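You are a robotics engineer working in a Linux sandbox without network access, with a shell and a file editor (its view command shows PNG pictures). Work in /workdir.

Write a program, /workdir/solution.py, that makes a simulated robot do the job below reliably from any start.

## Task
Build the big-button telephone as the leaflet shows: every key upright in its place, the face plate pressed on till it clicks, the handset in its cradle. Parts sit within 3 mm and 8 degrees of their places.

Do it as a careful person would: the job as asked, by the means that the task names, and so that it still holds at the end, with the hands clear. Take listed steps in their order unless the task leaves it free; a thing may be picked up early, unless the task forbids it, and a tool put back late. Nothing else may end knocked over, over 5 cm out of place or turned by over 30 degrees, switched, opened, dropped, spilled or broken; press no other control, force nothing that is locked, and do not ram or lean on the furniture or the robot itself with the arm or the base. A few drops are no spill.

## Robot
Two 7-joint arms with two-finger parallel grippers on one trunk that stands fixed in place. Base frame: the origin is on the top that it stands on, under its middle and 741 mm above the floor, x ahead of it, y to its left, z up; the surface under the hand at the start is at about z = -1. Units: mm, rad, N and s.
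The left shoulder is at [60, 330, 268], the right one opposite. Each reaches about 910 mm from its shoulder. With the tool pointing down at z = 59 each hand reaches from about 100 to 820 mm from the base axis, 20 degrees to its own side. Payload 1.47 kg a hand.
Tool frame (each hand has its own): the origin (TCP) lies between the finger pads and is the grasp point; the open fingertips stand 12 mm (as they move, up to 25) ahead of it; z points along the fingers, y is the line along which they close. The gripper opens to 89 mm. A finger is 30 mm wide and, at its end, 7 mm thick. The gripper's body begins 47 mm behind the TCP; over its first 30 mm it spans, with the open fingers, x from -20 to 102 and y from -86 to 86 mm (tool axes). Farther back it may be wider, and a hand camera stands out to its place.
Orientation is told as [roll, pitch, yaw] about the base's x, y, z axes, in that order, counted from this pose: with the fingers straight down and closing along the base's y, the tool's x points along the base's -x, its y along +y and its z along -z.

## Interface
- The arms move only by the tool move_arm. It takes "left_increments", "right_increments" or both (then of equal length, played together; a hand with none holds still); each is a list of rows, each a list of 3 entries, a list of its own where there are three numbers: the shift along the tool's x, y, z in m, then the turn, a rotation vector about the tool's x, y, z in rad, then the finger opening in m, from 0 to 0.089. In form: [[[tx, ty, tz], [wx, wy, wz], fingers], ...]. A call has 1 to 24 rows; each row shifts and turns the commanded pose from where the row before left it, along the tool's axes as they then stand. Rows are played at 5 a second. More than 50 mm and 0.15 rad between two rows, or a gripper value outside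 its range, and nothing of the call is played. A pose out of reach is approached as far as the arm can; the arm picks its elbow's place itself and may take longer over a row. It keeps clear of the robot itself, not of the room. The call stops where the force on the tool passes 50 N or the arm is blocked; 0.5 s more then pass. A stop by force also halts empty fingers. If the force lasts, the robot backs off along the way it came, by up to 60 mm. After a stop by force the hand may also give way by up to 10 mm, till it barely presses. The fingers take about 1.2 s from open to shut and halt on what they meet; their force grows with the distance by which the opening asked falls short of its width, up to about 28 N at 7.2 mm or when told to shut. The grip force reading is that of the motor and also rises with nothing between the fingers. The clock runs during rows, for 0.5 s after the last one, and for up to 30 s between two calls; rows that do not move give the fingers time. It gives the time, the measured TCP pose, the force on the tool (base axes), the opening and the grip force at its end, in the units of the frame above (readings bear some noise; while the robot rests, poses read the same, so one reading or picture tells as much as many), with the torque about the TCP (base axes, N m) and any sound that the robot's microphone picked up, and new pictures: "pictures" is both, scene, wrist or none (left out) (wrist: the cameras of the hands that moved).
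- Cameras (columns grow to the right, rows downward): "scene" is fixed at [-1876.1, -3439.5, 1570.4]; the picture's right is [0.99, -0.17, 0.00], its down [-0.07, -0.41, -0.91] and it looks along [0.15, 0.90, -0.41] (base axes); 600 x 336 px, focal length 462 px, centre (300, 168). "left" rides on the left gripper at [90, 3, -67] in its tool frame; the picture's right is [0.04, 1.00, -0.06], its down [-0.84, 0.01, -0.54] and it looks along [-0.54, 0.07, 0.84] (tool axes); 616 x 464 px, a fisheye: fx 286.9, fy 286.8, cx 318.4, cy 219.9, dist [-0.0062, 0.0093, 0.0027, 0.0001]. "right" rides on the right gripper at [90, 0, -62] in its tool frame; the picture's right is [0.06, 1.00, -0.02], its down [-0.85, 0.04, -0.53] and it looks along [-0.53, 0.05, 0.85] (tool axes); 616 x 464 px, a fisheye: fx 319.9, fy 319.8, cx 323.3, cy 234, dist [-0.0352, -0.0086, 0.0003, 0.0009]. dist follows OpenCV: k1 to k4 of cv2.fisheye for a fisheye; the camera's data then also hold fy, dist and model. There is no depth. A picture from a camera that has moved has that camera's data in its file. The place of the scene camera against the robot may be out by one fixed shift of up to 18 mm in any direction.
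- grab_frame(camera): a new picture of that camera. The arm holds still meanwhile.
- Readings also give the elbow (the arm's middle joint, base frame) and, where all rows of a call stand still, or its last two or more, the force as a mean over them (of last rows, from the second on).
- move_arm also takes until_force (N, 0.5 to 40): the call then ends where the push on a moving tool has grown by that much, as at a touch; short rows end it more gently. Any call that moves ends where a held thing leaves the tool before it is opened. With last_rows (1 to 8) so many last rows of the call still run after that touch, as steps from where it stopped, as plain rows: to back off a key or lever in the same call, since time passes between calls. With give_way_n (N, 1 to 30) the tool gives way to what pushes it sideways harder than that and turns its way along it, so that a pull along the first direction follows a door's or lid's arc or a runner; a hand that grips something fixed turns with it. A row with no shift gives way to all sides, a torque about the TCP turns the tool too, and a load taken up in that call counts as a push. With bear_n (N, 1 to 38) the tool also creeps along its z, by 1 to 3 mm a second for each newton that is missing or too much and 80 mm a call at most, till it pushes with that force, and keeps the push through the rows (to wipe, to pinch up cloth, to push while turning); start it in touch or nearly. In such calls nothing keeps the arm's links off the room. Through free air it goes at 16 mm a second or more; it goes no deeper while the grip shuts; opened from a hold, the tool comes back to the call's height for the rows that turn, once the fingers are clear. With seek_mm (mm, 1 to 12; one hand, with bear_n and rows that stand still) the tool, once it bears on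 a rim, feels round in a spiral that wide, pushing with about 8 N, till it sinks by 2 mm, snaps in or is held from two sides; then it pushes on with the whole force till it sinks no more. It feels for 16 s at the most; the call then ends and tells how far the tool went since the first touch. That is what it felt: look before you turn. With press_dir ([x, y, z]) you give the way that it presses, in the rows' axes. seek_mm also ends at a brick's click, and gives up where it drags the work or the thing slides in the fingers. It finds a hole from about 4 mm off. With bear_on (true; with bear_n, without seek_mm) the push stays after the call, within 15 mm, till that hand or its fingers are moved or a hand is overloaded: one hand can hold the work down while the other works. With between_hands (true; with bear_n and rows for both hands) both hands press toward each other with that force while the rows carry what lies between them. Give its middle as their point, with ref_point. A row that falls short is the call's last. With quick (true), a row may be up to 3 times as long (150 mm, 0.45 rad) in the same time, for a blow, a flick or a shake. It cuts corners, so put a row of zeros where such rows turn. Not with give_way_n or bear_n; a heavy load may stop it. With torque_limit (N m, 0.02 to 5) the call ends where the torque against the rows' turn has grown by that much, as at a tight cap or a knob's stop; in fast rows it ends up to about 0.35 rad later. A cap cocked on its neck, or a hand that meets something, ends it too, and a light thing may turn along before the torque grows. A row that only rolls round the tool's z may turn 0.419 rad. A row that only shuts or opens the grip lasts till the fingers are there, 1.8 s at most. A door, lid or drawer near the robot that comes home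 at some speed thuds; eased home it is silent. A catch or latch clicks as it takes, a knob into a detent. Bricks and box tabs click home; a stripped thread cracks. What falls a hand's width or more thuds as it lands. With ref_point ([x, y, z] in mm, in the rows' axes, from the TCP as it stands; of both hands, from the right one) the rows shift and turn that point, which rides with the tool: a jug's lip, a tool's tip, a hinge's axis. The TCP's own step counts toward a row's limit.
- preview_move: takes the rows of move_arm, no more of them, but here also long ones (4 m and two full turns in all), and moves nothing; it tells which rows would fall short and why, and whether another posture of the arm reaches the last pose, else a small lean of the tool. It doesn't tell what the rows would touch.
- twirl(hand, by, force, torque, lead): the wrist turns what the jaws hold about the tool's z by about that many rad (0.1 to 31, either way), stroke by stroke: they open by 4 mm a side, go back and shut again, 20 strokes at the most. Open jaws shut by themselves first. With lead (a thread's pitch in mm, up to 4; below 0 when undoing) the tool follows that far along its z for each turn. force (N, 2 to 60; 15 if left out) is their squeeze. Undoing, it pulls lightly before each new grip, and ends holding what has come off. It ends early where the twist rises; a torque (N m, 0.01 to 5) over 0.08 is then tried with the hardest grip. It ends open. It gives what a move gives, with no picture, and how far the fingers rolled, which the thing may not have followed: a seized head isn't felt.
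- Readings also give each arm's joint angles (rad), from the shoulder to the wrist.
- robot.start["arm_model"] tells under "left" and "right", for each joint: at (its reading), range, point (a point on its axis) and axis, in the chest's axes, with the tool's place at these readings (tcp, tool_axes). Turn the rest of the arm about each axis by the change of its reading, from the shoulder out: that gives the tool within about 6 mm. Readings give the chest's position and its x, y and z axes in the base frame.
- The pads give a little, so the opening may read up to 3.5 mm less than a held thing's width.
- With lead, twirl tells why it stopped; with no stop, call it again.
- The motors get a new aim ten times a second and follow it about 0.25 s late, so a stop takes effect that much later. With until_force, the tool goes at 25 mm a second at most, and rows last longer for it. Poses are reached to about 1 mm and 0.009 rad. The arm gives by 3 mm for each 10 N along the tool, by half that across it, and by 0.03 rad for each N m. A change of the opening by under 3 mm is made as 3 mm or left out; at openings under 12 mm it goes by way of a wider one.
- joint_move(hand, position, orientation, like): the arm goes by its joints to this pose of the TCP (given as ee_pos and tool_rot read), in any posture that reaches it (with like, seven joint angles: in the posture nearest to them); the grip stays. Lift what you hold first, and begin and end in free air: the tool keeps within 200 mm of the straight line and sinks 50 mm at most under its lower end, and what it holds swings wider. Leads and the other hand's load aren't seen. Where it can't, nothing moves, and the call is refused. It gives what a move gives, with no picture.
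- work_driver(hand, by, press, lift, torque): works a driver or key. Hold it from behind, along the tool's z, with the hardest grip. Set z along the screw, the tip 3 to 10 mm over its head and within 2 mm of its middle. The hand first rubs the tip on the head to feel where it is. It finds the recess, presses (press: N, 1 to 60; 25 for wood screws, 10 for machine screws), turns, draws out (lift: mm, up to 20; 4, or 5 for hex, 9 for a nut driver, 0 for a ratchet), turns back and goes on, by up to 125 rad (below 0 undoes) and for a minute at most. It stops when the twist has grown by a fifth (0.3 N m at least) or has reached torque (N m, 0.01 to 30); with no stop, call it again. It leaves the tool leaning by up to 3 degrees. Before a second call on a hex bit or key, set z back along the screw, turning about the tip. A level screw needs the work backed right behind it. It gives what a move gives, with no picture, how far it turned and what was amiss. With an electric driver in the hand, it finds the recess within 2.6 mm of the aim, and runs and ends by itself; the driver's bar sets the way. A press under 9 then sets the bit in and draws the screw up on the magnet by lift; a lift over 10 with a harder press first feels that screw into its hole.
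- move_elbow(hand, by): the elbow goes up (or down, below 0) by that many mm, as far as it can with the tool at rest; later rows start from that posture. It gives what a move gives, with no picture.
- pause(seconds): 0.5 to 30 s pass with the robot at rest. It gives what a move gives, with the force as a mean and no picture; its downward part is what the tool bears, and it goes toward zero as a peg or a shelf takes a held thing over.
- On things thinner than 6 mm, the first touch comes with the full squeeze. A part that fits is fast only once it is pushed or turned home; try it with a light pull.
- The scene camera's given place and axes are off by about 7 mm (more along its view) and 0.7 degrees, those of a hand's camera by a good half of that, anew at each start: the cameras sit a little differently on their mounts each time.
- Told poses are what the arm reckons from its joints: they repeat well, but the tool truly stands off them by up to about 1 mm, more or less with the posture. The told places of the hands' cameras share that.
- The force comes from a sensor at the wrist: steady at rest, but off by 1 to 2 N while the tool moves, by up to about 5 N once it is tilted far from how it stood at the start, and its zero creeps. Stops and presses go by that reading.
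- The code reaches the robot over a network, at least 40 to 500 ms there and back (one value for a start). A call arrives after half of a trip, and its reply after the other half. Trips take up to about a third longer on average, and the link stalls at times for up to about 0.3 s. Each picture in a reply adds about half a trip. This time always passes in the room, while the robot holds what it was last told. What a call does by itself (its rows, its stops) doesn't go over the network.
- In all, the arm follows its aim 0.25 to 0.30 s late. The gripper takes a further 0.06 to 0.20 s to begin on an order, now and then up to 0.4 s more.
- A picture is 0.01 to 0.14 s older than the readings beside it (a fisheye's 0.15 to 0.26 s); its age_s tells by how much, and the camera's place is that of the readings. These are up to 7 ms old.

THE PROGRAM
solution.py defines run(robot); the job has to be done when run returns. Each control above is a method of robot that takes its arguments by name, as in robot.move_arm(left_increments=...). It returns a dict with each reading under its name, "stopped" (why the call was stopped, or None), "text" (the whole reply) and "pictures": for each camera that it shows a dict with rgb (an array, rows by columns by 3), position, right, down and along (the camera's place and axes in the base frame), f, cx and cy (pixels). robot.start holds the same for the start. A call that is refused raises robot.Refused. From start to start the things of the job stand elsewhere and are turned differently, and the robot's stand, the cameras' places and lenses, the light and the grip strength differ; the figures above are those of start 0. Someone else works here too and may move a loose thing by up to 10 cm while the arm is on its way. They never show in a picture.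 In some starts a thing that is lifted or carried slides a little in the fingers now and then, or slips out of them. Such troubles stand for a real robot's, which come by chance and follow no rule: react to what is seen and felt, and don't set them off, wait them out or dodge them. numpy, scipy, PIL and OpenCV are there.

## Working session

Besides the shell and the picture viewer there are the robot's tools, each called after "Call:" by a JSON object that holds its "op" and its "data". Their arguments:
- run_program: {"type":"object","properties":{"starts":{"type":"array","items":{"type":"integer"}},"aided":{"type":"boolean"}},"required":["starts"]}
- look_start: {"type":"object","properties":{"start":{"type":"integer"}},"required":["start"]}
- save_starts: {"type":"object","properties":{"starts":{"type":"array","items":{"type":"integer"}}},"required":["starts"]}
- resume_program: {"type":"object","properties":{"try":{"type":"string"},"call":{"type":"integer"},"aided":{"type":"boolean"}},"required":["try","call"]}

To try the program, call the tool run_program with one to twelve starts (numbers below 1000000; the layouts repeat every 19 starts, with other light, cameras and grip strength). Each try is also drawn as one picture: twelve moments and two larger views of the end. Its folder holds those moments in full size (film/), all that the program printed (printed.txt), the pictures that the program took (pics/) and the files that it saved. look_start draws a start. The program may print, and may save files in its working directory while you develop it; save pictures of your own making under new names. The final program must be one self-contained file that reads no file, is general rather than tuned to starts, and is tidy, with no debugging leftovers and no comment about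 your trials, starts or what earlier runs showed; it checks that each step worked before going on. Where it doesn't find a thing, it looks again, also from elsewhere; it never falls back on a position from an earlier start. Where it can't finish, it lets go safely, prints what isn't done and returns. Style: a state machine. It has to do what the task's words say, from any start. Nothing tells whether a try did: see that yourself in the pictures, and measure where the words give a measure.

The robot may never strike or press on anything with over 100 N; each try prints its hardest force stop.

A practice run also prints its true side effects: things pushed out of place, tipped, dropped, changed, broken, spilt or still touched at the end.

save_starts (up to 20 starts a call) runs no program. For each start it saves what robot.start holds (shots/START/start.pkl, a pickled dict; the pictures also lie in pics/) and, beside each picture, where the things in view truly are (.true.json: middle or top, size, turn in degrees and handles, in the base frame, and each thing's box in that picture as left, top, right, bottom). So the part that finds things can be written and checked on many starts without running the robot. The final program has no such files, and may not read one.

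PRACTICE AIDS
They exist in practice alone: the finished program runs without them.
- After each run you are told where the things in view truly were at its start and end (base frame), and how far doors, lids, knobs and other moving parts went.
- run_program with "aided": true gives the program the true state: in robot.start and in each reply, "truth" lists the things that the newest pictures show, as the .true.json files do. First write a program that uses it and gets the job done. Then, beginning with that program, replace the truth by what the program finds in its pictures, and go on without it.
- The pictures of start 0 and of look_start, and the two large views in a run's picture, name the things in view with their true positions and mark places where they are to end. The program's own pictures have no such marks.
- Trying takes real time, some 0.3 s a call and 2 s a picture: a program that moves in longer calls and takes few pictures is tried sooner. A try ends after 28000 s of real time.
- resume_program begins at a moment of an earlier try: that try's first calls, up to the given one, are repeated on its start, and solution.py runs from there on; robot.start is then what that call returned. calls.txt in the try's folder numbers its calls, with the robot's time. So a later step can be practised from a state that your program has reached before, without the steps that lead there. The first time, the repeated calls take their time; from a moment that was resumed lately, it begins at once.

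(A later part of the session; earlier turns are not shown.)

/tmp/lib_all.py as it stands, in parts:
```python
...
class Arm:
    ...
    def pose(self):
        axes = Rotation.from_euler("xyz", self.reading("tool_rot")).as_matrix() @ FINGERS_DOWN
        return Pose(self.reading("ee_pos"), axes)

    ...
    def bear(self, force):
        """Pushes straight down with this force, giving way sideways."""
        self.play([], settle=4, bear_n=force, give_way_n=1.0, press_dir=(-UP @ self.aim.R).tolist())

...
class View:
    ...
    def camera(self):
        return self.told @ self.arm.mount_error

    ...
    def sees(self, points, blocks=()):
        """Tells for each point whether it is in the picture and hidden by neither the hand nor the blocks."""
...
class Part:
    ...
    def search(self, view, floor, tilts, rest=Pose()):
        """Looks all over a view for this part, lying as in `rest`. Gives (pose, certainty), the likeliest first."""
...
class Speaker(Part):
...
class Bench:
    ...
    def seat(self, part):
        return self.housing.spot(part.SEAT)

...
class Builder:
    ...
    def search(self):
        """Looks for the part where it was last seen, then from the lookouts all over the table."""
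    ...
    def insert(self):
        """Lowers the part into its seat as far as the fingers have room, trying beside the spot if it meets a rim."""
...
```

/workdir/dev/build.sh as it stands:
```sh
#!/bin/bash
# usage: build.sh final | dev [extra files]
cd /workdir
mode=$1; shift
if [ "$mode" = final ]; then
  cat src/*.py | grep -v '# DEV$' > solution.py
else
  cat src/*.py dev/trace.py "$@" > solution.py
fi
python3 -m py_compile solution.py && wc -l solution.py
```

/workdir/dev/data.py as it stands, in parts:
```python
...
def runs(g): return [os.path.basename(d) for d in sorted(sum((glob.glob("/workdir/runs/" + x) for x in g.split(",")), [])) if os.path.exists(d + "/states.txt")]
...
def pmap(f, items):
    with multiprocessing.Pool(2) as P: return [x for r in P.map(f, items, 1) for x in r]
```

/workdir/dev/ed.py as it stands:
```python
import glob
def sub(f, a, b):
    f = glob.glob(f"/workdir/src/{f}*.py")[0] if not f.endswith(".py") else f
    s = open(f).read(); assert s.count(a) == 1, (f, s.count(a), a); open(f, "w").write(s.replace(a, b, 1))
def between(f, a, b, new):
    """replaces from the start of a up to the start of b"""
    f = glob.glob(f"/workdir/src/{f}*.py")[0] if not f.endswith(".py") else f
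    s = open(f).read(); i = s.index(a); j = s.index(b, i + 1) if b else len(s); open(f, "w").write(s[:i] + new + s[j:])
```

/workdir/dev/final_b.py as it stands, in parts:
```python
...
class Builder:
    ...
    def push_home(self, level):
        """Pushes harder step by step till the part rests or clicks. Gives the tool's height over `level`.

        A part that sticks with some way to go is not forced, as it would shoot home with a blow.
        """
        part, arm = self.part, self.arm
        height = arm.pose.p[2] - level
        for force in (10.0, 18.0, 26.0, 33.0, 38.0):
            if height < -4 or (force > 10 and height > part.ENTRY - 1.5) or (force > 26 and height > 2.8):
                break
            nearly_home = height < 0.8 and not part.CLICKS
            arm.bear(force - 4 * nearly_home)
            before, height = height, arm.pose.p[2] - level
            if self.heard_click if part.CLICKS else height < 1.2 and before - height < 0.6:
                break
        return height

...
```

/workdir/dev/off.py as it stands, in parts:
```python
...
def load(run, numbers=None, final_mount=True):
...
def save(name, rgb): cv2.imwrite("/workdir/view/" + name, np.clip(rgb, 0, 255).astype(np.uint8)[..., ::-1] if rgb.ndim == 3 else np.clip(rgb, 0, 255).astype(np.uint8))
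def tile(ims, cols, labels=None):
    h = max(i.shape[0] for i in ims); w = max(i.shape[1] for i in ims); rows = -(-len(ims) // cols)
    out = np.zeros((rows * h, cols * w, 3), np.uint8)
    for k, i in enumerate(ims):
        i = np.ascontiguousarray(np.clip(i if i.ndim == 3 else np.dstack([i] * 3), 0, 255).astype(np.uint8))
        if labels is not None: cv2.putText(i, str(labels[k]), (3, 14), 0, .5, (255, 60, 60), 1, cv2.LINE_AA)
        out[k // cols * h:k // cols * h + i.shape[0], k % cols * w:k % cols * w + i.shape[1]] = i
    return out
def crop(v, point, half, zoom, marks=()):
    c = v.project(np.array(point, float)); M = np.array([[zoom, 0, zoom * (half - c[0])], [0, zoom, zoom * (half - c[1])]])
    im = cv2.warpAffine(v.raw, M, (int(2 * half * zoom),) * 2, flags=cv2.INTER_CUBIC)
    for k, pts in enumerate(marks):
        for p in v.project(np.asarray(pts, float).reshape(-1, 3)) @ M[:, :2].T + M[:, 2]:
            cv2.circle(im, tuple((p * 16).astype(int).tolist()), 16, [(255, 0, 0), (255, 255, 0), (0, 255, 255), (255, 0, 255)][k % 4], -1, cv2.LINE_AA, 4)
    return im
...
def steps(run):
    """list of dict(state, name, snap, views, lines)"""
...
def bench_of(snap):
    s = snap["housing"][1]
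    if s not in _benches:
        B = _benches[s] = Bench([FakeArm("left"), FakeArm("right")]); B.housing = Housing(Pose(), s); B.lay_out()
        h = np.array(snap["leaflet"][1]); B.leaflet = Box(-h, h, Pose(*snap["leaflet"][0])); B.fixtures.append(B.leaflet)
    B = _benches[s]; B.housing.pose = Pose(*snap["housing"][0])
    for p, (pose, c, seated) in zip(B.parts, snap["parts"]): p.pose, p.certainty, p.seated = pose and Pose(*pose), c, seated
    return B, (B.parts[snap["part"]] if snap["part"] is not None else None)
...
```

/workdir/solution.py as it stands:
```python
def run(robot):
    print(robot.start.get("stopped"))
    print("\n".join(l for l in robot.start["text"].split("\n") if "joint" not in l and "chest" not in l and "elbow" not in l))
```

```bash
cd /workdir && cat dev/off.py; ls shots | head -80; ls runs | tail -60; cat src/30_vision.py
```

```text
"""offline loading of the library and saved views"""
import glob, pickle, os, sys, time
_src = "".join(open(f).read() for f in sorted(glob.glob("/workdir/src/*.py")))
open("/tmp/lib_all.py", "w").write(_src)
exec(compile(_src, "/tmp/lib_all.py", "exec"))
np.set_printoptions(precision=2, suppress=True, linewidth=220)
def trace(*a): print("   ", *a)
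def trace_view(v): return v
class FakeArm(Arm):
    def __init__(self, side):
        self.side = side; self.mount_error = Pose(); self.outward = 1 if side == "left" else -1
        self.shoulder = np.array([60., 330 * self.outward, 268.])
    pose = None; width = None
def load(run, numbers=None, final_mount=True):
    if not os.path.isdir(run): run = glob.glob(f"/workdir/runs/{run}")[0]
    arms = {s: FakeArm(s) for s in ("left", "right")}; views = {}
    for f in sorted(glob.glob(run + "/w*.pkl")):
        if numbers is not None and min(numbers) > 8 and int(f[-7:-4]) not in numbers: continue
        n = int(f[-7:-4]); d = pickle.load(open(f, "rb")); a = arms[d["side"]]
        a.mount_error = Pose(*d["mount"])
        if numbers is not None and n not in numbers: continue
        pic = dict(d["picture"], rgb=cv2.imdecode(d["png"], 1))
        a.reply = {"pictures": {a.side: pic}}; a.pose = Pose(*d["tool"]); a.width = d["width"]
        v = View(a); v.truth = d["truth"]; v.raw = pic["rgb"]; v.number = n; v.time = d["time"]; views[n] = v
        a.camera_in_tool = a.pose.inverse() @ v.told
    return views
def save(name, rgb): cv2.imwrite("/workdir/view/" + name, np.clip(rgb, 0, 255).astype(np.uint8)[..., ::-1] if rgb.ndim == 3 else np.clip(rgb, 0, 255).astype(np.uint8))
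def tile(ims, cols, labels=None):
    h = max(i.shape[0] for i in ims); w = max(i.shape[1] for i in ims); rows = -(-len(ims) // cols)
    out = np.zeros((rows * h, cols * w, 3), np.uint8)
    for k, i in enumerate(ims):
        i = np.ascontiguousarray(np.clip(i if i.ndim == 3 else np.dstack([i] * 3), 0, 255).astype(np.uint8))
        if labels is not None: cv2.putText(i, str(labels[k]), (3, 14), 0, .5, (255, 60, 60), 1, cv2.LINE_AA)
        out[k // cols * h:k // cols * h + i.shape[0], k % cols * w:k % cols * w + i.shape[1]] = i
    return out
def crop(v, point, half, zoom, marks=()):
    c = v.project(np.array(point, float)); M = np.array([[zoom, 0, zoom * (half - c[0])], [0, zoom, zoom * (half - c[1])]])
    im = cv2.warpAffine(v.raw, M, (int(2 * half * zoom),) * 2, flags=cv2.INTER_CUBIC)
    for k, pts in enumerate(marks):
        for p in v.project(np.asarray(pts, float).reshape(-1, 3)) @ M[:, :2].T + M[:, 2]:
            cv2.circle(im, tuple((p * 16).astype(int).tolist()), 16, [(255, 0, 0), (255, 255, 0), (0, 255, 255), (255, 0, 255)][k % 4], -1, cv2.LINE_AA, 4)
    return im
def true_pose(t): return Pose(t["centre"], spin(np.radians(t["yaw"])))
def ruled(v, P, hx, hy, sp, s=1.0, gain=1.0, every=10):
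    """rectified picture in frame P (y up) with nominal-scale ticks"""
    im = np.ascontiguousarray(np.clip(v.colours(plane_grid(P, hx * s, hy * s, sp * s))[::-1] * gain, 0, 255).astype(np.uint8))
    h, w = im.shape[:2]
    for x in range(-int(hx // every) * every, int(hx) + 1, every):
        for y in range(-int(hy // every) * every, int(hy) + 1, every):
            cv2.circle(im, (int(round((w - 1) / 2 + x / sp)), int(round((h - 1) / 2 - y / sp))), 2 if x % 50 == 0 and y % 50 == 0 else 1, (255, 255, 0) if x == 0 or y == 0 else (255, 0, 0), -1)
    return im
TRUE_NAME = dict(zip(["key " + c for c in "123456789*0#"], [n + " keycap" for n in "one two three four five six seven eight nine star zero hash".split()]))
TRUE_NAME.update({"circuit board": "telephone circuit board", "speaker": "speaker capsule", "display": "display module", "face plate": "face plate", "handset": "cordless handset"})
def steps(run):
    """list of dict(state, name, snap, views, lines)"""
    d = glob.glob(f"/workdir/runs/{run}")[0]; out = []
    snaps = [eval(l.replace("np.float64", "").replace("np.True_", "True").replace("np.False_", "False"))[1] for l in open(d + "/states.txt")]; cur = None
    for l in open(d + "/log.txt"):
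        if l.startswith("## ") and not l.startswith("## survey"):
            w = l.split(); cur = dict(state=w[1], name=" ".join(w[2:-5]), snap=snaps[len(out)], views=[], lines=[]); out.append(cur)
        elif cur is not None:
            if l.startswith("      view"): cur["views"].append(int(l.split()[1]))
            cur["lines"].append(l.rstrip())
    return out
_benches = {}
def bench_of(snap):
    s = snap["housing"][1]
    if s not in _benches:
        B = _benches[s] = Bench([FakeArm("left"), FakeArm("right")]); B.housing = Housing(Pose(), s); B.lay_out()
        h = np.array(snap["leaflet"][1]); B.leaflet = Box(-h, h, Pose(*snap["leaflet"][0])); B.fixtures.append(B.leaflet)
    B = _benches[s]; B.housing.pose = Pose(*snap["housing"][0])
    for p, (pose, c, seated) in zip(B.parts, snap["parts"]): p.pose, p.certainty, p.seated = pose and Pose(*pose), c, seated
    return B, (B.parts[snap["part"]] if snap["part"] is not None else None)
def pic_view(path, arm=None, width=89.0):
    """a View from a picture of a final-build run"""
    import json
    side = "left" if "left" in os.path.basename(path) else "right"; a = arm or FakeArm(side)
    pic = json.load(open(path[:-4] + ".json")); pic["rgb"] = cv2.imread(path)[..., ::-1].copy()
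    first = json.load(open(os.path.dirname(path) + f"/000_{side}.json"))
    cam = lambda j: Pose(j["position"], Rotation.from_matrix(np.column_stack([j["right"], j["down"], j["along"]])).as_matrix())
    in_tool = Pose((90, 0, -64), FINGERS_DOWN.T @ cam(first).R)
    a.reply = {"pictures": {side: pic}}; a.pose = cam(pic) @ in_tool.inverse(); a.width = width; a.camera_in_tool = in_tool
    v = View(a); v.raw = pic["rgb"]; return v
def _pose_repr(self):
    x, y, z = self.p
    return f"({x:.1f}, {y:.1f}, {z:.1f}) yaw {np.degrees(self.yaw):.1f} tilt {np.degrees(self.tilt):.1f}"
Pose.__repr__ = _pose_repr
0
1
10
1005
11
12
13
14
15
16
17
18
19
2
20
21
24
27
3
4
43
46
5
6
62
65
7
8
9
035_start46
036_start236
036_start237
036_start238
036_start239
036_start241
036_start242
036_start243
037_start5001
037_start5013
037_start5027
037_start5042
037_start5055
037_start5069
037_start5083
037_start5098
038_start5001
039_start5042
040_start5001
041_start6004
041_start6024
041_start6044
041_start6064
041_start6084
041_start6104
041_start6125
041_start6146
042_start7000
042_start7021
042_start7041
042_start7061
042_start7081
042_start7101
042_start7121
042_start7141
043_start7161
043_start7181
043_start7188
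043_start7201
043_start7221
043_start7241
043_start7261
043_start7281
044_start8002
044_start8023
044_start8044
044_start8064
044_start8084
044_start8104
044_start8124
044_start8144
045_start1
045_start2
045_start3
045_start4
046_start8002
046_start8023
046_start8044
046_start8124
047_start8044


# --------------------------------------------------------------------------- pictures

class View:
    """One picture of a hand's fisheye camera, with the place that it was taken from."""

    def __init__(self, arm):
        picture = arm.reply["pictures"][arm.side]
        self.arm, self.tool, self.opening = arm, arm.pose, arm.width
        self.rgb = cv2.GaussianBlur(np.asarray(picture["rgb"], np.float32), (0, 0), 0.6)
        self.focal = np.array([picture["f"], picture.get("fy", picture["f"])])
        self.centre = np.array([picture["cx"], picture["cy"]])
        self.distortion = np.array(picture["dist"])
        axes = np.column_stack([picture["right"], picture["down"], picture["along"]])
        self.told = Pose(picture["position"], Rotation.from_matrix(axes).as_matrix())

    @property
    def camera(self):
        return self.told @ self.arm.mount_error

    def project(self, points, camera=None):
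        local = (camera or self.camera).local(points)
        aside = norm(local[..., :2], axis=-1) + 1e-9
        angle = np.arctan2(aside, local[..., 2])
        bent = angle * np.polyval(np.r_[self.distortion[::-1], 1.0], np.minimum(angle, 1.3) ** 2)
        return self.centre + self.focal * local[..., :2] * (bent / aside)[..., None]

    def sees(self, points, blocks=()):
        """Tells for each point whether it is in the picture and hidden by neither the hand nor the blocks."""
        pixels, eye = self.project(points), self.camera.p
        seen = ((pixels > 3) & (pixels < np.array(self.rgb.shape[1::-1]) - 4)).all(-1)
        seen &= norm(pixels - self.centre, axis=-1) < 0.48 * self.rgb.shape[1]
        rays = self.tool.local(points) - self.tool.local(eye)
        near_hand = seen & (rays[..., 0] < -0.55 * rays[..., 2])
        hand = [block.placed(self.tool) for block in finger_blocks(self.opening) + hand_blocks(self.opening)[:-3]]
        seen[near_hand] = ~np.any([block.hides(eye, points[near_hand], 1.0) for block in hand], axis=0)
        for block in blocks:
            seen &= ~block.hides(eye, points)
        return seen

    def sample(self, pixels):
        pixels = pixels.astype(np.float32)
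        return cv2.remap(self.rgb, pixels[..., 0], pixels[..., 1], cv2.INTER_CUBIC, borderMode=cv2.BORDER_REPLICATE)

    def colours(self, points):
        points = np.asarray(points, float)
        return self.sample(self.project(points.reshape(-1, *points.shape[-2:]))).reshape(points.shape)

    def grid_on(self, plane, spacing):
        """Points in a frame's xy plane, as far round the camera as it sees them steeply enough."""
        x, y, height = plane.local(self.camera.p)
        return plane_grid(plane @ Pose((x, y, 0)), 1.15 * height, 1.15 * height, spacing)

    def pixels_per_mm(self, point):
        return self.focal[0] / norm(point - self.camera.p)


def plane_grid(pose, half_x, half_y, spacing):
    """Points in the xy plane of a frame; rows run along its y, columns along its x."""
    x, y = np.meshgrid(*(spacing * np.arange(-round(half / spacing), round(half / spacing) + 1)
                         for half in (half_x, half_y)))
    return pose(np.stack([x, y, np.zeros_like(x)], -1))


# An edge model has a row for each sample: its point, its tangent, a direction across the
# edge, and the change of colour that is expected in that direction (zero for any change).
LIGHTER = np.ones(3) / 3
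DARKER = -LIGHTER
LESS_GREEN = np.array([0.3, -0.8, 0.5])
LESS_YELLOW = np.array([0.15, -1.2, 1.05])
LESS_BLUE = np.array([0.0, 0.5, -0.8])
ANY_CHANGE = np.zeros(3)


def straight_edge(start, end, across, change, spacing, margin=2.5):
    start, end = np.array(start, float), np.array(end, float)
    length = norm(end - start)
    tangent = (end - start) / length
    along = np.linspace(margin, length - margin, max(3, round(length / spacing)))
    return np.hstack([start + along[:, None] * tangent, np.tile(np.r_[tangent, across, change], (len(along), 1))])


def rectangle_edges(centre, size, change, spacing=5.0):
    """A level rectangle; the change of colour is counted outward."""
    half, sides = np.array([size[0] / 2, size[1] / 2, 0]), []
    for quarter in range(4):
        outward, along, _ = spin(quarter * np.pi / 2).T
        middle = centre + outward * half
        sides.append(straight_edge(middle - along * half, middle + along * half, outward, change, spacing))
    return np.vstack(sides)


def circle_edges(centre, radius, change, count=32):
    angles = np.arange(count) * 2 * np.pi / count
    outward = np.column_stack([np.cos(angles), np.sin(angles), np.zeros(count)])
    return np.hstack([centre + radius * outward, np.cross(UP, outward), outward, np.tile(change, (count, 1))])


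def outline_edges(corners, rounding, eye, change, spacing):
    """The outline, seen from `eye`, of a convex body that reaches `rounding` beyond its corners."""
    rays = corners - eye
    forward = rays.mean(0)
    flat = rays @ np.linalg.svd(forward[None])[2][1:].T * norm(forward) / (rays @ forward)[:, None]
    hull, edges = corners[cv2.convexHull(flat.astype(np.float32), returnPoints=False).ravel()], []
    for start, end in zip(hull, np.roll(hull, 1, axis=0)):
        outward = np.cross(end - start, start - eye)
        outward *= -np.sign(outward @ forward) / norm(outward)
        edges.append(straight_edge(start + rounding * outward, end + rounding * outward, outward, change, spacing, 1.5))
    return np.vstack(edges)


def placed_edges(edges, pose, scale=1.0):
    return np.hstack([pose(scale * edges[:, :3]), edges[:, 3:6] @ pose.R.T, edges[:, 6:9] @ pose.R.T, edges[:, 9:]])


class EdgeMatch:
    """For each sample of an edge model, the likeliest edge within `radius` pixels in a view."""

    def __init__(self, view, camera, edges, radius):
        pixels = view.project(edges[:, :3], camera)
        tangent = view.project(edges[:, :3] + 0.1 * edges[:, 3:6], camera) - pixels
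        across = view.project(edges[:, :3] + 0.1 * edges[:, 6:9], camera) - pixels
        tangent /= norm(tangent, axis=1, keepdims=True) + 1e-12
        self.normal = tangent[:, ::-1] * (-1, 1)
        self.normal *= np.where((self.normal * across).sum(1, keepdims=True) < 0, -1, 1)

        offsets = np.arange(-radius - 1, radius + 1.1, 0.5)
        spots = pixels[:, None] + offsets[:, None] * self.normal[:, None]
        profile = sum(view.sample(spots + k * tangent[:, None]) for k in (-1.2, 0, 1.2)) / 3
        slope = profile[:, 2:] - profile[:, :-2]
        strength = np.where(edges[:, 9:].any(1, keepdims=True), (slope * edges[:, None, 9:]).sum(2),
                            norm(slope, axis=2) / np.sqrt(3) - 0.7)
        before, here, after, offsets = strength[:, :-2], strength[:, 1:-1], strength[:, 2:], offsets[2:-2]
        peaks = (here > 1.5) & (here >= before) & (here >= after)
        best = np.arange(len(edges)), np.argmax(peaks * here * np.exp(-(offsets / radius) ** 2), 1)
        bend = np.minimum(before[best] - 2 * here[best] + after[best], -1e-6)
        offset = offsets[best[1]] + np.clip(0.25 * (before[best] - after[best]) / bend, -0.5, 0.5)
        self.view, self.found, self.pixels = view, peaks[best], pixels + offset[:, None] * self.normal

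    def errors(self, camera, points):
        return ((self.view.project(points, camera) - self.pixels) * self.normal).sum(1)[self.found]


def fit_edges(views, models, arrange, leeway, radii):
    """Finds the unknowns that lay an edge model for each view onto the edges in its picture.

    `arrange(unknowns)` gives the model's pose and scale and each view's camera. `leeway` tells how
    far each unknown may be from zero. Gives the unknowns and each view's share of samples that fit.
    """
    leeway = np.asarray(leeway, float)
    unknowns = np.zeros(len(leeway))

    def errors(values):
        pose, scale, cameras = arrange(values * leeway)
        return [match.errors(camera, pose(scale * model[:, :3]))
                for match, camera, model in zip(matches, cameras, models)]

    for radius in radii:
        pose, scale, cameras = arrange(unknowns * leeway)
        matches = [EdgeMatch(view, camera, placed_edges(model, pose, scale), radius)
                   for view, camera, model in zip(views, cameras, models)]
        error = np.concatenate(errors(unknowns))
        slopes = np.column_stack([(np.concatenate(errors(unknowns + 1e-3 * unit)) - error) / 1e-3
                                  for unit in np.eye(len(leeway))])
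        step = np.zeros(len(leeway))
        for tolerance in np.maximum(radius / np.arange(1.0, 6.0), 0.7):
            weights = 1 / (1 + ((error + slopes @ step) / tolerance) ** 2) ** 2
            step = -np.linalg.solve(slopes.T * weights @ slopes + np.eye(len(leeway)),
                                    slopes.T @ (weights * error) + unknowns)
        unknowns += step
    shares = [np.sum(abs(error) < max(0.9, 0.4 * view.pixels_per_mm(pose.p))) / len(model)
              for view, error, model in zip(views, errors(unknowns), models)]
    return unknowns * leeway, shares


def disc(diameter):
    return cv2.getStructuringElement(cv2.MORPH_ELLIPSE, (diameter, diameter))


def peaks_of(scores, count, apart):
    """The cells with the highest scores that lie so many cells apart."""
    scores, cells = scores.astype(np.float32), []
    for _ in range(count):
        row, column = np.unravel_index(scores.argmax(), scores.shape)
        cells.append((row, column))
        cv2.circle(scores, (int(column), int(row)), round(apart), -1.0, -1)
    return cells


def find_outlines(view, edges, plane, yaws, spacing, count, scales=(1.0,)):
    """Searches a view for a flat edge model that lies in a frame's xy plane. Gives the likeliest (pose, scale)."""
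    grid = view.grid_on(plane, spacing)
    picture = cv2.GaussianBlur(np.log(np.maximum(view.colours(grid), 0) + 25), (0, 0), 0.7)
    dx, dy = cv2.Sobel(picture, -1, 1, 0, scale=1 / 8), cv2.Sobel(picture, -1, 0, 1, scale=1 / 8)
    weight = view.sees(grid) / ((dx * dx + dy * dy).sum(2) + 0.003)
    fields = [cv2.GaussianBlur((field.sum(2) * weight).astype(np.float32), (0, 0), 0.7)
              for field in (dx * dx - dy * dy, 2 * dx * dy)]

    trials = list(itertools.product(yaws, scales))
    best, best_trial = np.full(grid.shape[:2], -1.0, np.float32), np.zeros(grid.shape[:2], int)
    for index, (yaw, scale) in enumerate(trials):
        model = placed_edges(edges, Pose(R=spin(yaw)), scale / spacing)
        cells = model[:, :2].round().astype(int)
        half, angles, score = abs(cells).max(), 2 * np.arctan2(model[:, 7], model[:, 6]), 0
        for field, values in zip(fields, (np.cos(angles), np.sin(angles))):
            kernel = np.zeros((2 * half + 1, 2 * half + 1), np.float32)
            np.add.at(kernel, (cells[:, 1] + half, cells[:, 0] + half), values / len(model))
            score = score + cv2.filter2D(field, -1, kernel, borderType=cv2.BORDER_CONSTANT)
        best_trial[score > best] = index
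        best = np.maximum(best, score)

    found = [(grid[cell], *trials[best_trial[cell]]) for cell in peaks_of(best, count, 12 / spacing)]
    return [(Pose(point, plane.R @ spin(yaw)), scale) for point, yaw, scale in found]
```

```bash
cd /workdir && ls runs/044_start8084 | head; ls runs/043_start7161 | head -20; ls runs/043_start7161 | wc -l; cat dev/tum.py | head -30; python3 - <<'E'
import pickle
d=pickle.load(open('/workdir/runs/043_start7161/w001.pkl','rb')); print(d.keys(), d['truth'])
E
```

```text
calls.txt
film
film.png
pics
printed.txt
solution.py
calls.txt
end.pkl
film
film.png
log.txt
pics
printed.txt
solution.py
states.txt
w000.pkl
w001.pkl
w002.pkl
w003.pkl
w004.pkl
w005.pkl
w006.pkl
w007.pkl
w008.pkl
w009.pkl
w010.pkl
96
"""locate cases: (run, step, views, bench, key, spot, truth)"""
import sys; sys.path.insert(0, "/workdir/dev")
from data import *
def tcases(run, distinct=True):
    last = None
    for s in steps(run):
        if s["state"] == "locate" and len(s["views"]) > 1:
            V = load(run, s["views"]); V = [V[n] for n in s["views"]]; B, p = bench_of(s["snap"])
            t = V[-1].truth[TRUE_NAME[p.name]]; spot = np.r_[s["snap"]["last_seen"][:2], B.housing.pose.p[2]]
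            if norm(spot[:2] - t["centre"][:2]) > 25: continue
            if distinct and last == (t["centre"], t["tilt"]): continue
            others = [V[-1].truth[TRUE_NAME[k.name]]["centre"] for k in B.keys if k is not p and not k.seated and not k.pose and TRUE_NAME[k.name] in V[-1].truth]
            if others and norm(np.subtract(others, t["centre"]), axis=1).min() < 45: continue
            last = t["centre"], t["tilt"]
            yield run, s, V, B, p, spot, t
if __name__ == "__main__":
    ims = []; labels = []; n = 0
    for run in runs("020*"):
        for k, (run, s, V, B, p, spot, t) in enumerate(tcases(run)):
            n += 1
            if k % 5 == 1:
                for v in (V + V)[:3]: ims.append(crop(v, t["centre"], 55, 1.0)); labels.append("%d t%d" % (v.number, t["tilt"]))
    print(n, t); save("m.png", tile(ims, 12, labels))
dict_keys(['picture', 'png', 'side', 'tool', 'width', 'mount', 'truth', 'time']) {}
```

```bash
cd /workdir && cat dev/data.py && cat > dev/t_spk2.py <<'E'
import sys; sys.path.insert(0, "/workdir/dev")
from data import *
OLD = Speaker.EDGES.copy(); NEW = OLD.copy(); NEW[:32, 9:] = 0
def one(run):
    try: S = steps(run)
    except Exception as e: return []
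    picks = [s for s in S if s["state"] == "pick" and s["name"] == "speaker"]
    if not picks: return []
    B, p = bench_of(picks[0]["snap"]); c = p.pose.p.copy(); seat = B.seat(p).p; n0 = picks[0]["views"][0] if picks[0]["views"] else 0
    nums = [0, 4] + [n for s in S if s["state"] in ("search", "inspect") for n in s["views"]][:14]
    V = load(run, nums); out = []
    for n, v in V.items():
        row = [run, n, v.camera.p[2], bool(v.sees(c[None] + 10 * UP).all() and n <= n0 and norm((v.camera.p - c)[:2]) < v.camera.p[2])]
        for E in (OLD, NEW):
            p.EDGES = E; f = p.search(v, B.housing.floor, TILTS)
            row.append(max([s for q, s in f if norm((q.p - c)[:2]) < 15 and n <= n0] + [0]))
            row.append(max([s for q, s in f if (norm((q.p - c)[:2]) >= 15 or n > n0) and norm((q.p - seat)[:2]) > 40] + [0]))
        out.append(row)
    return out
R = pmap(one, runs("037*,041*,043*,046*"))
pickle.dump(R, open("/tmp/spk.pkl", "wb"))
A = np.array([r[2:] for r in R], float); vis = A[:, 1] > 0
print(len(A), vis.sum())
for i, name in ((2, "old"), (4, "new")):
    print(name, "true", np.sort(A[vis, i])[:25], "found", (A[vis, i] > 0.87).mean()); print("   false", np.sort(A[:, i + 1])[-15:])
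for r in R:
    if r[7] > 0.8 or r[5] > 0.8: print(r)
E
export OMP_NUM_THREADS=1 OPENBLAS_NUM_THREADS=1; time timeout 560 python3 dev/t_spk2.py
```

```text
"""cases(glob): every saved view with its state, part, bench and truth"""
import sys; sys.path.insert(0, "/workdir/dev")
from off import *
import off, multiprocessing
off.trace = lambda *a: None; off.trace_error = lambda *a: ""
cv2.setNumThreads(1)
def runs(g): return [os.path.basename(d) for d in sorted(sum((glob.glob("/workdir/runs/" + x) for x in g.split(",")), [])) if os.path.exists(d + "/states.txt")]
def cases(run, want=lambda s: True):
    for s in steps(run):
        if s["views"] and want(s):
            V = load(run, s["views"])
            for n in s["views"]:
                B, p = bench_of(s["snap"]); yield s, V[n], B, p
def truth_of(v, p):
    t = v.truth.get(TRUE_NAME[p.name])
    if not t or "yaw" not in t: return None, 0
    P = true_pose(t).raised(-p.size[2] / 2)
    return P, t.get("tilt", 0)
def error_of(v, p, pose):
    """error across the line of sight (mm) and in yaw (deg)"""
    t = v.truth[TRUE_NAME[p.name]]; e = pose(p.size * (0, 0, .5)) - t["centre"]; r = t["centre"] - v.camera.p; r /= norm(r)
    yaw = np.arctan2(pose.R[1, 0], pose.R[0, 0])
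    return norm(e - r * (e @ r)), np.degrees(min(abs(wrap(np.radians(t["yaw"]) - yaw - y)) for y in p.TURNS)) * (len(p.TURNS) < 3)
def pmap(f, items):
    with multiprocessing.Pool(2) as P: return [x for r in P.map(f, items, 1) for x in r]
444 75
old true [0.   0.   0.   0.   0.55 0.59 0.6  0.61 0.66 0.69 0.69 0.71 0.74 0.75 0.79 0.8  0.81 0.82 0.86 0.86 0.88 0.91 0.91 0.91 0.91] found 0.7333333333333333
   false [0.67 0.69 0.71 0.71 0.71 0.71 0.71 0.76 0.76 0.78 0.78 0.83 0.84 0.96 0.96]
new true [0.   0.   0.   0.   0.75 0.75 0.76 0.76 0.76 0.76 0.79 0.79 0.8  0.8  0.8  0.8  0.8  0.81 0.81 0.82 0.82 0.84 0.84 0.84 0.84] found 0.5466666666666666
   false [0.72 0.72 0.72 0.72 0.72 0.74 0.74 0.75 0.75 0.76 0.76 0.78 0.85 0.96 0.97]
['046_start8023', 36, np.float64(221.4374468333535), False, 0, np.float64(0.8275862068965517), 0, np.float64(0.5324675324675324)]
['046_start8124', 4, np.float64(398.2376927674266), False, 0, np.float64(0.8375), 0, np.float64(0.85)]
['046_start8124', 19, np.float64(213.5417897662515), True, 0, np.float64(0.9625), 0, np.float64(0.9625)]
['046_start8124', 20, np.float64(130.56280242841757), True, 0, np.float64(0.9625), 0, np.float64(0.975)]
real	7m41.121s
user	15m0.649s
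sys	0m3.889s
```

```bash
cd /workdir && cat > dev/t_spk3.py <<'E'
import sys; sys.path.insert(0, "/workdir/dev")
from data import *
R = pickle.load(open("/tmp/spk.pkl", "rb")); ims = []; labels = []
for r in R:
    if r[3] and 0 < r[4] < 0.87:
        print(r[0], r[1], round(r[2]), round(r[4], 2), round(r[6], 2))
        S = steps(r[0]); B, p = bench_of([s for s in S if s["state"] == "pick" and s["name"] == "speaker"][0]["snap"])
        v = load(r[0], [r[1]])[r[1]]; ims.append(crop(v, p.pose.p + 10 * UP, 32, 3)); labels.append("%s %.2f %.2f" % (r[0][-4:], r[4], r[6]))
save("a.png", tile(ims, 6, labels))
E
python3 dev/t_spk3.py
```

```text
037_start5013 0 398 0.81 0.86
037_start5069 0 397 0.82 0.8
037_start5098 4 399 0.59 0.76
041_start6024 0 391 0.74 0.76
041_start6064 0 395 0.75 0.82
041_start6104 0 398 0.69 0.84
041_start6125 4 390 0.69 0.86
041_start6146 0 403 0.79 0.79
043_start7181 0 395 0.6 0.75
043_start7181 19 225 0.66 0.81
043_start7188 4 407 0.61 0.81
043_start7221 0 394 0.86 0.85
043_start7241 0 395 0.8 0.84
043_start7261 0 405 0.55 0.76
043_start7281 0 397 0.71 0.8
046_start8002 0 397 0.86 0.79
```

View /workdir/view/a.png

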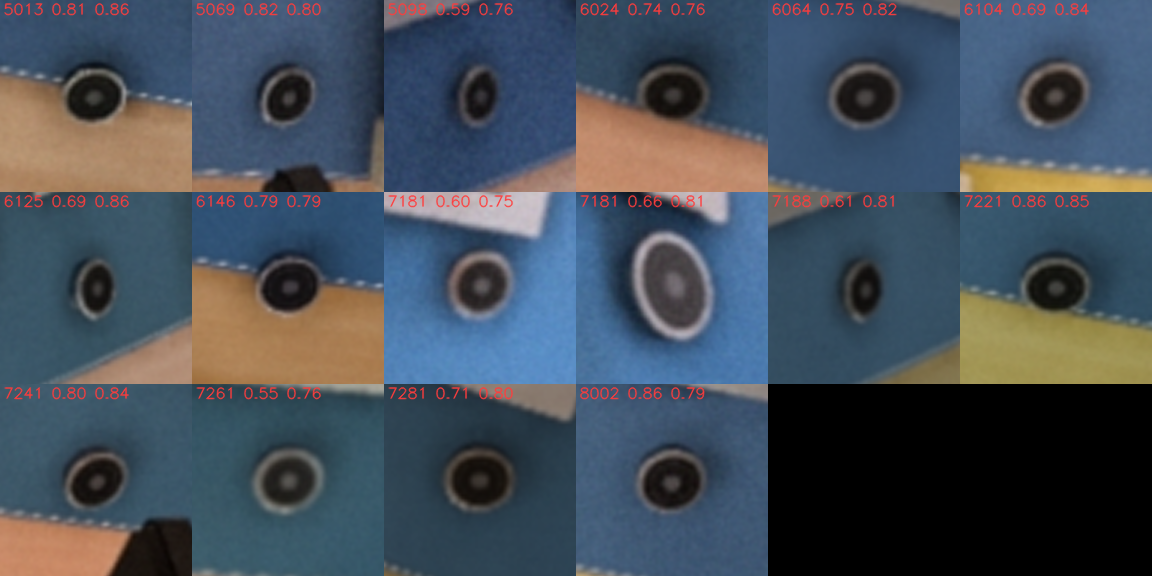

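```bash
cd /workdir && for r in 046_start8044 046_start8002 043_start7161 043_start7201; do echo $r; grep -E "^## press|press \[" runs/$r/log.txt | paste - - | awk '{$1="";$2="";print}' | sed -E 's/ t=?[0-9.]+.*press/ /' | cut -c1-150; done
```

```text
046_start8044
  circuit board  [-0.5 -0.8] [ 0.2 -0.8 5.9] False
  speaker  [-0.4 -0.5] [-0.4 -0.9 5.1] False
  display  [-0.1 -0.1] [0.7 0.7 4.8] False
  key 1  [5.5 1.8 0.2 0.1] [-0.8 -0.3 21.5] False
  key 2  [5.3 0.4 0.3] [ 1.1 0.6 12.2] False
  key 3  [5.7 2.4 0.7 0.6] [ 1.6 -1.1 19.6] False
  key 4  [6. 1. 0.5] [-0.1 2. 20.6] False
  key 5  [5.3 0.5 0.4] [ 1.9 -0.7 11.8] False
  key 6  [ 5.4 4.4 0.2 -0. ] [ 0.4 -1.4 20.9] False
  key 7  [ 6.2 4.2 -0.2 -0.2] [-1.1 -1.9 23. ] False
  key 8  [4.4 0.3 0.1] [ 0.2 -1.6 13.6] False
  key 9  [6.2 0.7 0.5] [ 1.2 -1.5 11.2] False
  key *  [5.6 0.5 0.3] [ 0.5 -0.9 11.7] False
  key 0  [3.9 0.3 0.2] [-0.1 -0.4 13. ] False
  key #  [ 4.5 1.4 0.1 -0. ] [ 1.3 0.6 20.1] False
  face plate  [1.6 1.5 0.9 0.2] [ 1.1 2.1 21.7] True
  handset  [0.3 0.2] [0.9 0. 5.9] False
046_start8002
  circuit board  [-0.2 -0.5] [-0.7 -0.1 5.6] False
  speaker  [-0.2 -0.2] [ 0. -0.6 3.7] False
  display  [0.3 0.2] [ 1. -0.4 4.6] False
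  key 1  [6.2 5. 0.2 0.1] [-1.3 -1.5 21.8] False
  key 2  [5.8 3.7 0.1 0. ] [-0.6 0.8 21.7] False
  key 3  [5.6 4.8 0.2 0. ] [-1.3 -0.4 20.8] False
  key 4  [ 6. 3.3 0. -0.1] [-0.2 0.8 20.3] False
  key 5  [4.9 1.1 0.2 0.1] [-0.7 -0.2 20.8] False
  key 6  [5.2 0.2 0.1] [ 0.1 -1.3 13.9] False
  key 7  [5.4 3.4 0.3 0.2] [-0.1 0.2 19.5] False
  key 8  [ 5.5 3.4 0. -0.1] [-0.6 -0.7 20.9] False
  key 9  [5.1 0.3 0.1] [-0.9 -1. 13.9] False
  key *  [6.4 5.5 0. 0. ] [-1. 0.4 20. ] False
  key 0  [6.8 3.1 0.2 0.1] [ 1. 1.1 20.5] False
  key #  [6.1 2.7 0.2 0. ] [-0.8 0.3 21.7] False
  face plate  [1.7 1.6 1.1 0.4] [ 0.2 -1.9 22.5] True
  handset  [0.1 0.1] [-0.5 1.1 6.9] False
043_start7161
  circuit board  [-0.4 -0.7] [-0.2 0. 5.5] False
  speaker  [-0.1 -0.2] [ 0.1 -0.7 5. ] False
  display  [ 0.1 -0. ] [-0.8 0.5 6.5] False
  key 1  [5.8 3.5 0.3 0.1] [-0.3 -0.9 20.7] False
  key 2  [5.8 5.1 0.4 0.3] [-0.3 -0.2 20.5] False
  key 3  [ 5.5 4.3 -0.2 -0.3] [-0.5 0.5 22.2] False
  key 4  [5.3 2.2 0.3 0.2] [ 0.6 0.3 21.5] False
  key 5  [5.1 1.9 0.4 0.3] [-0.2 0.9 20.5] False
  key 6  [5.5 5. 0.1 0. ] [-0.8 -0.3 21. ] False
  key 7  [ 4.9 1.9 0. -0.1] [ 0.5 0.6 20.7] False
  key 8  [6.9 3.2 0.2 0.1] [ 0.7 -0.6 20.3] False
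  key 9  [ 5. 2.6 0. -0.1] [ 0.9 0.3 21.4] False
  key *  [5.6 4.1 0.1 0. ] [-1.7 -0.2 21.9] False
  key 0  [ 6.7 2.2 0. -0.1] [ 1.5 -0.1 19.2] False
  key #  [ 5.9 3.6 0.2 -0.1] [-0.7 1.1 21.8] False
  face plate  [1.5 1.3 0.1] [-0.1 -0.3 15.5] True
  handset  [-0.1 -0.2] [ 0.6 -0.5 4.8] False
043_start7201
  circuit board  [-0.2 -0.7] [-0.2 0.7 5.5] False
  speaker  [-0.1 -0.2] [-1.5 -0.9 5.6] False
  display  [0.3 0.1] [0.7 1.3 3.8] False
  key 1  [3.5 0.4 0.2] [-0.9 0.3 13. ] False
  key 2  [6.8 4.4 0.1 0. ] [-1.8 1.6 23.1] False
  key 3  [5.1 0.4 0.1] [ 0.2 1.1 12.4] False
  key 4  [4.9 0.3 0. ] [-2.8 1.8 15.5] False
  key 5  [7. 2.6 0.1 0. ] [-0.5 -0.4 20.6] False
  key 6  [5.1 2.7 0.2 0. ] [-0.9 0.3 20.6] False
  key 7  [6.1 1.4 0.1 0. ] [-1.1 -0.6 21.9] False
  key 8  [6. 0.5 0.3] [ 0.5 0.1 12.3] False
  key 9  [6.3 1.3 0.1 0. ] [ 0.2 0.1 20.9] False
  key *  [6.3 2.7 0.3 0.1] [-0.5 0.2 22.2] False
  key 0  [6.4 3.8 0.5 0.2] [-0.1 0.2 20. ] False
  key #  [5. 0.7 0.3] [-1.6 0. 13.9] False
  face plate  [1.8 1.6 1.1 0.6] [-0.7 0.8 25.1] True
  handset  [ 0.2 -0.1] [-0.1 0.5 5.7] False
```

```bash
cd /workdir && PYTHONPATH=dev python3 - <<'E'
from ed import *
sub("70", "for force in (10.0, 18.0, 26.0, 33.0, 38.0):", "for force in range(6, 39, 4):")
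sub("70", """            nearly_home = height < 0.8 and not part.CLICKS
            arm.bear(force - 4 * nearly_home)
""", """            arm.bear(force)
""")
sub("70", "height < 1.2 and before - height < 0.6:", "height < 1.2 and before - height < 0.35:")
E
dev/build.sh dev; cat dev/summ.py; cat dev/heights.py
```

```text
2224 solution.py
"""summ.py RUNGLOB : one compact block a run"""
import sys; sys.path.insert(0, "/workdir/dev")
from off import *
short = lambda n: n[-1] if n.startswith("key") else n[:4]
for d in sorted(glob.glob("/workdir/runs/" + sys.argv[1])):
    run = os.path.basename(d); text = open(d + "/log.txt").read()
    S = steps(run) if os.path.exists(d + "/states.txt") else []
    last = re.findall(r"## .*", text)[-1]
    print("==", run, last[3:], "| felt", " ".join("%.1f" % float(x) for x in re.findall(r"deck felt (\S+)", text)), "| cal", *re.findall(r"(?:CAL|leaflet) (\S+)", text), "| previews", text.count("preview"),
          "| nudges", "".join("%s:%d " % (short(s["name"]), "".join(s["lines"]).count(" over [") - 1) for s in S if "".join(s["lines"]).count(" over [") > 1), "| wedged", "".join(short(s["name"]) + " " for s in S if s["state"] in ("insert", "set_aside") and re.search("'give_way_n': 1.5.* n13 ", "".join(s["lines"]))), "| aside", *[short(s["name"]) for s in S if s["state"] == "set_aside"])
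    odd = []
    for s in S:
        L = "\n".join(s["lines"])
        for m in re.finditer(r"hold (\S+) d \[(.*?)\] deg \[(.*?)\]", L):
            dd, a = np.array(m[2].split(), float), np.array(m[3].split(), float)
            if float(m[1]) < .68 or norm(dd) > 2.2 or abs(a).max() > 4: odd.append("%s hold %s %s %.0f" % (short(s["name"]), m[1], dd.round(1), a[1]))
        for m in re.finditer(r"    (pick|inspect|refit|check) (\d\S+)", L):
            if float(m[2]) < (.45 if m[1] == "check" and s["name"][0] == "c" else .68): odd.append("%s %s %s" % (short(s["name"]), m[1], m[2]))
    if odd: print("    odd:", "; ".join(odd)[:330])
    for l, n in collections.Counter(l[:130] for l in text.splitlines() if re.match(r"[a-zA-Z]", l) and not l.startswith("Not done")).items(): print("    !", l, "x%d" % n if n > 1 else "")
    for m in set(re.findall(r"heard: ([^']*)", text)) - {"snap"}: print("    heard", m)
    if os.path.exists(d + "/end.pkl") and S:
        T = pickle.load(open(d + "/end.pkl", "rb"))["truth"]
        if "Not done" in text: print("    NOT DONE")
        elif "telephone base" in T:
            B, _ = bench_of(S[-1]["snap"]); worst = []
            for p in B.parts:
                t = T.get(TRUE_NAME[p.name])
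                if t: 
                    e = B.seat(p).local(np.array(t["centre"])) - p.size * (0, 0, .5); yaw = min(abs(wrap(np.radians(t["yaw"]) - B.housing.pose.yaw - y)) for y in p.TURNS) * (len(p.TURNS) < 3)
                    if norm(e) > 1.8 or t["tilt"] > 2 or yaw > .04: worst.append("%s %s t%d y%.0f" % (short(p.name), e.round(1), t["tilt"], np.degrees(yaw)))
            if worst: print("    end:", "; ".join(worst))
import glob,re,collections,sys,numpy as np
for f in sorted(glob.glob('runs/%s/log.txt'%sys.argv[1])):
    part=None; d=collections.defaultdict(list); z=[]; click=None
    for l in open(f):
        m=re.match(r' *CAL \S+ \(([-\d.]+), ([-\d.]+), ([-\d.]+)\)',l)
        if m: cz=float(m.group(3))
        m=re.match(r' *deck felt (\S+)',l)
        if m: z.append(cz+float(m.group(1)))
        m=re.match(r' *mv (.) ',l)
        if m: arm=m.group(1)
        m=re.match(r'## press (.*) t\d',l)
        if m: part=m.group(1)
        if re.match(r' *press \[',l):
            v=[float(x) for x in re.search(r'\[(.*?)\]',l).group(1).split()]
            d[arm].append(v[-1])
            if part.startswith('face'): click=l.strip()
    print(f[5:-8],'L-R %.1f'%(z[-2]-z[-1]),{a:(len(v),min(v),max(v)) for a,v in sorted(d.items())},click)
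```

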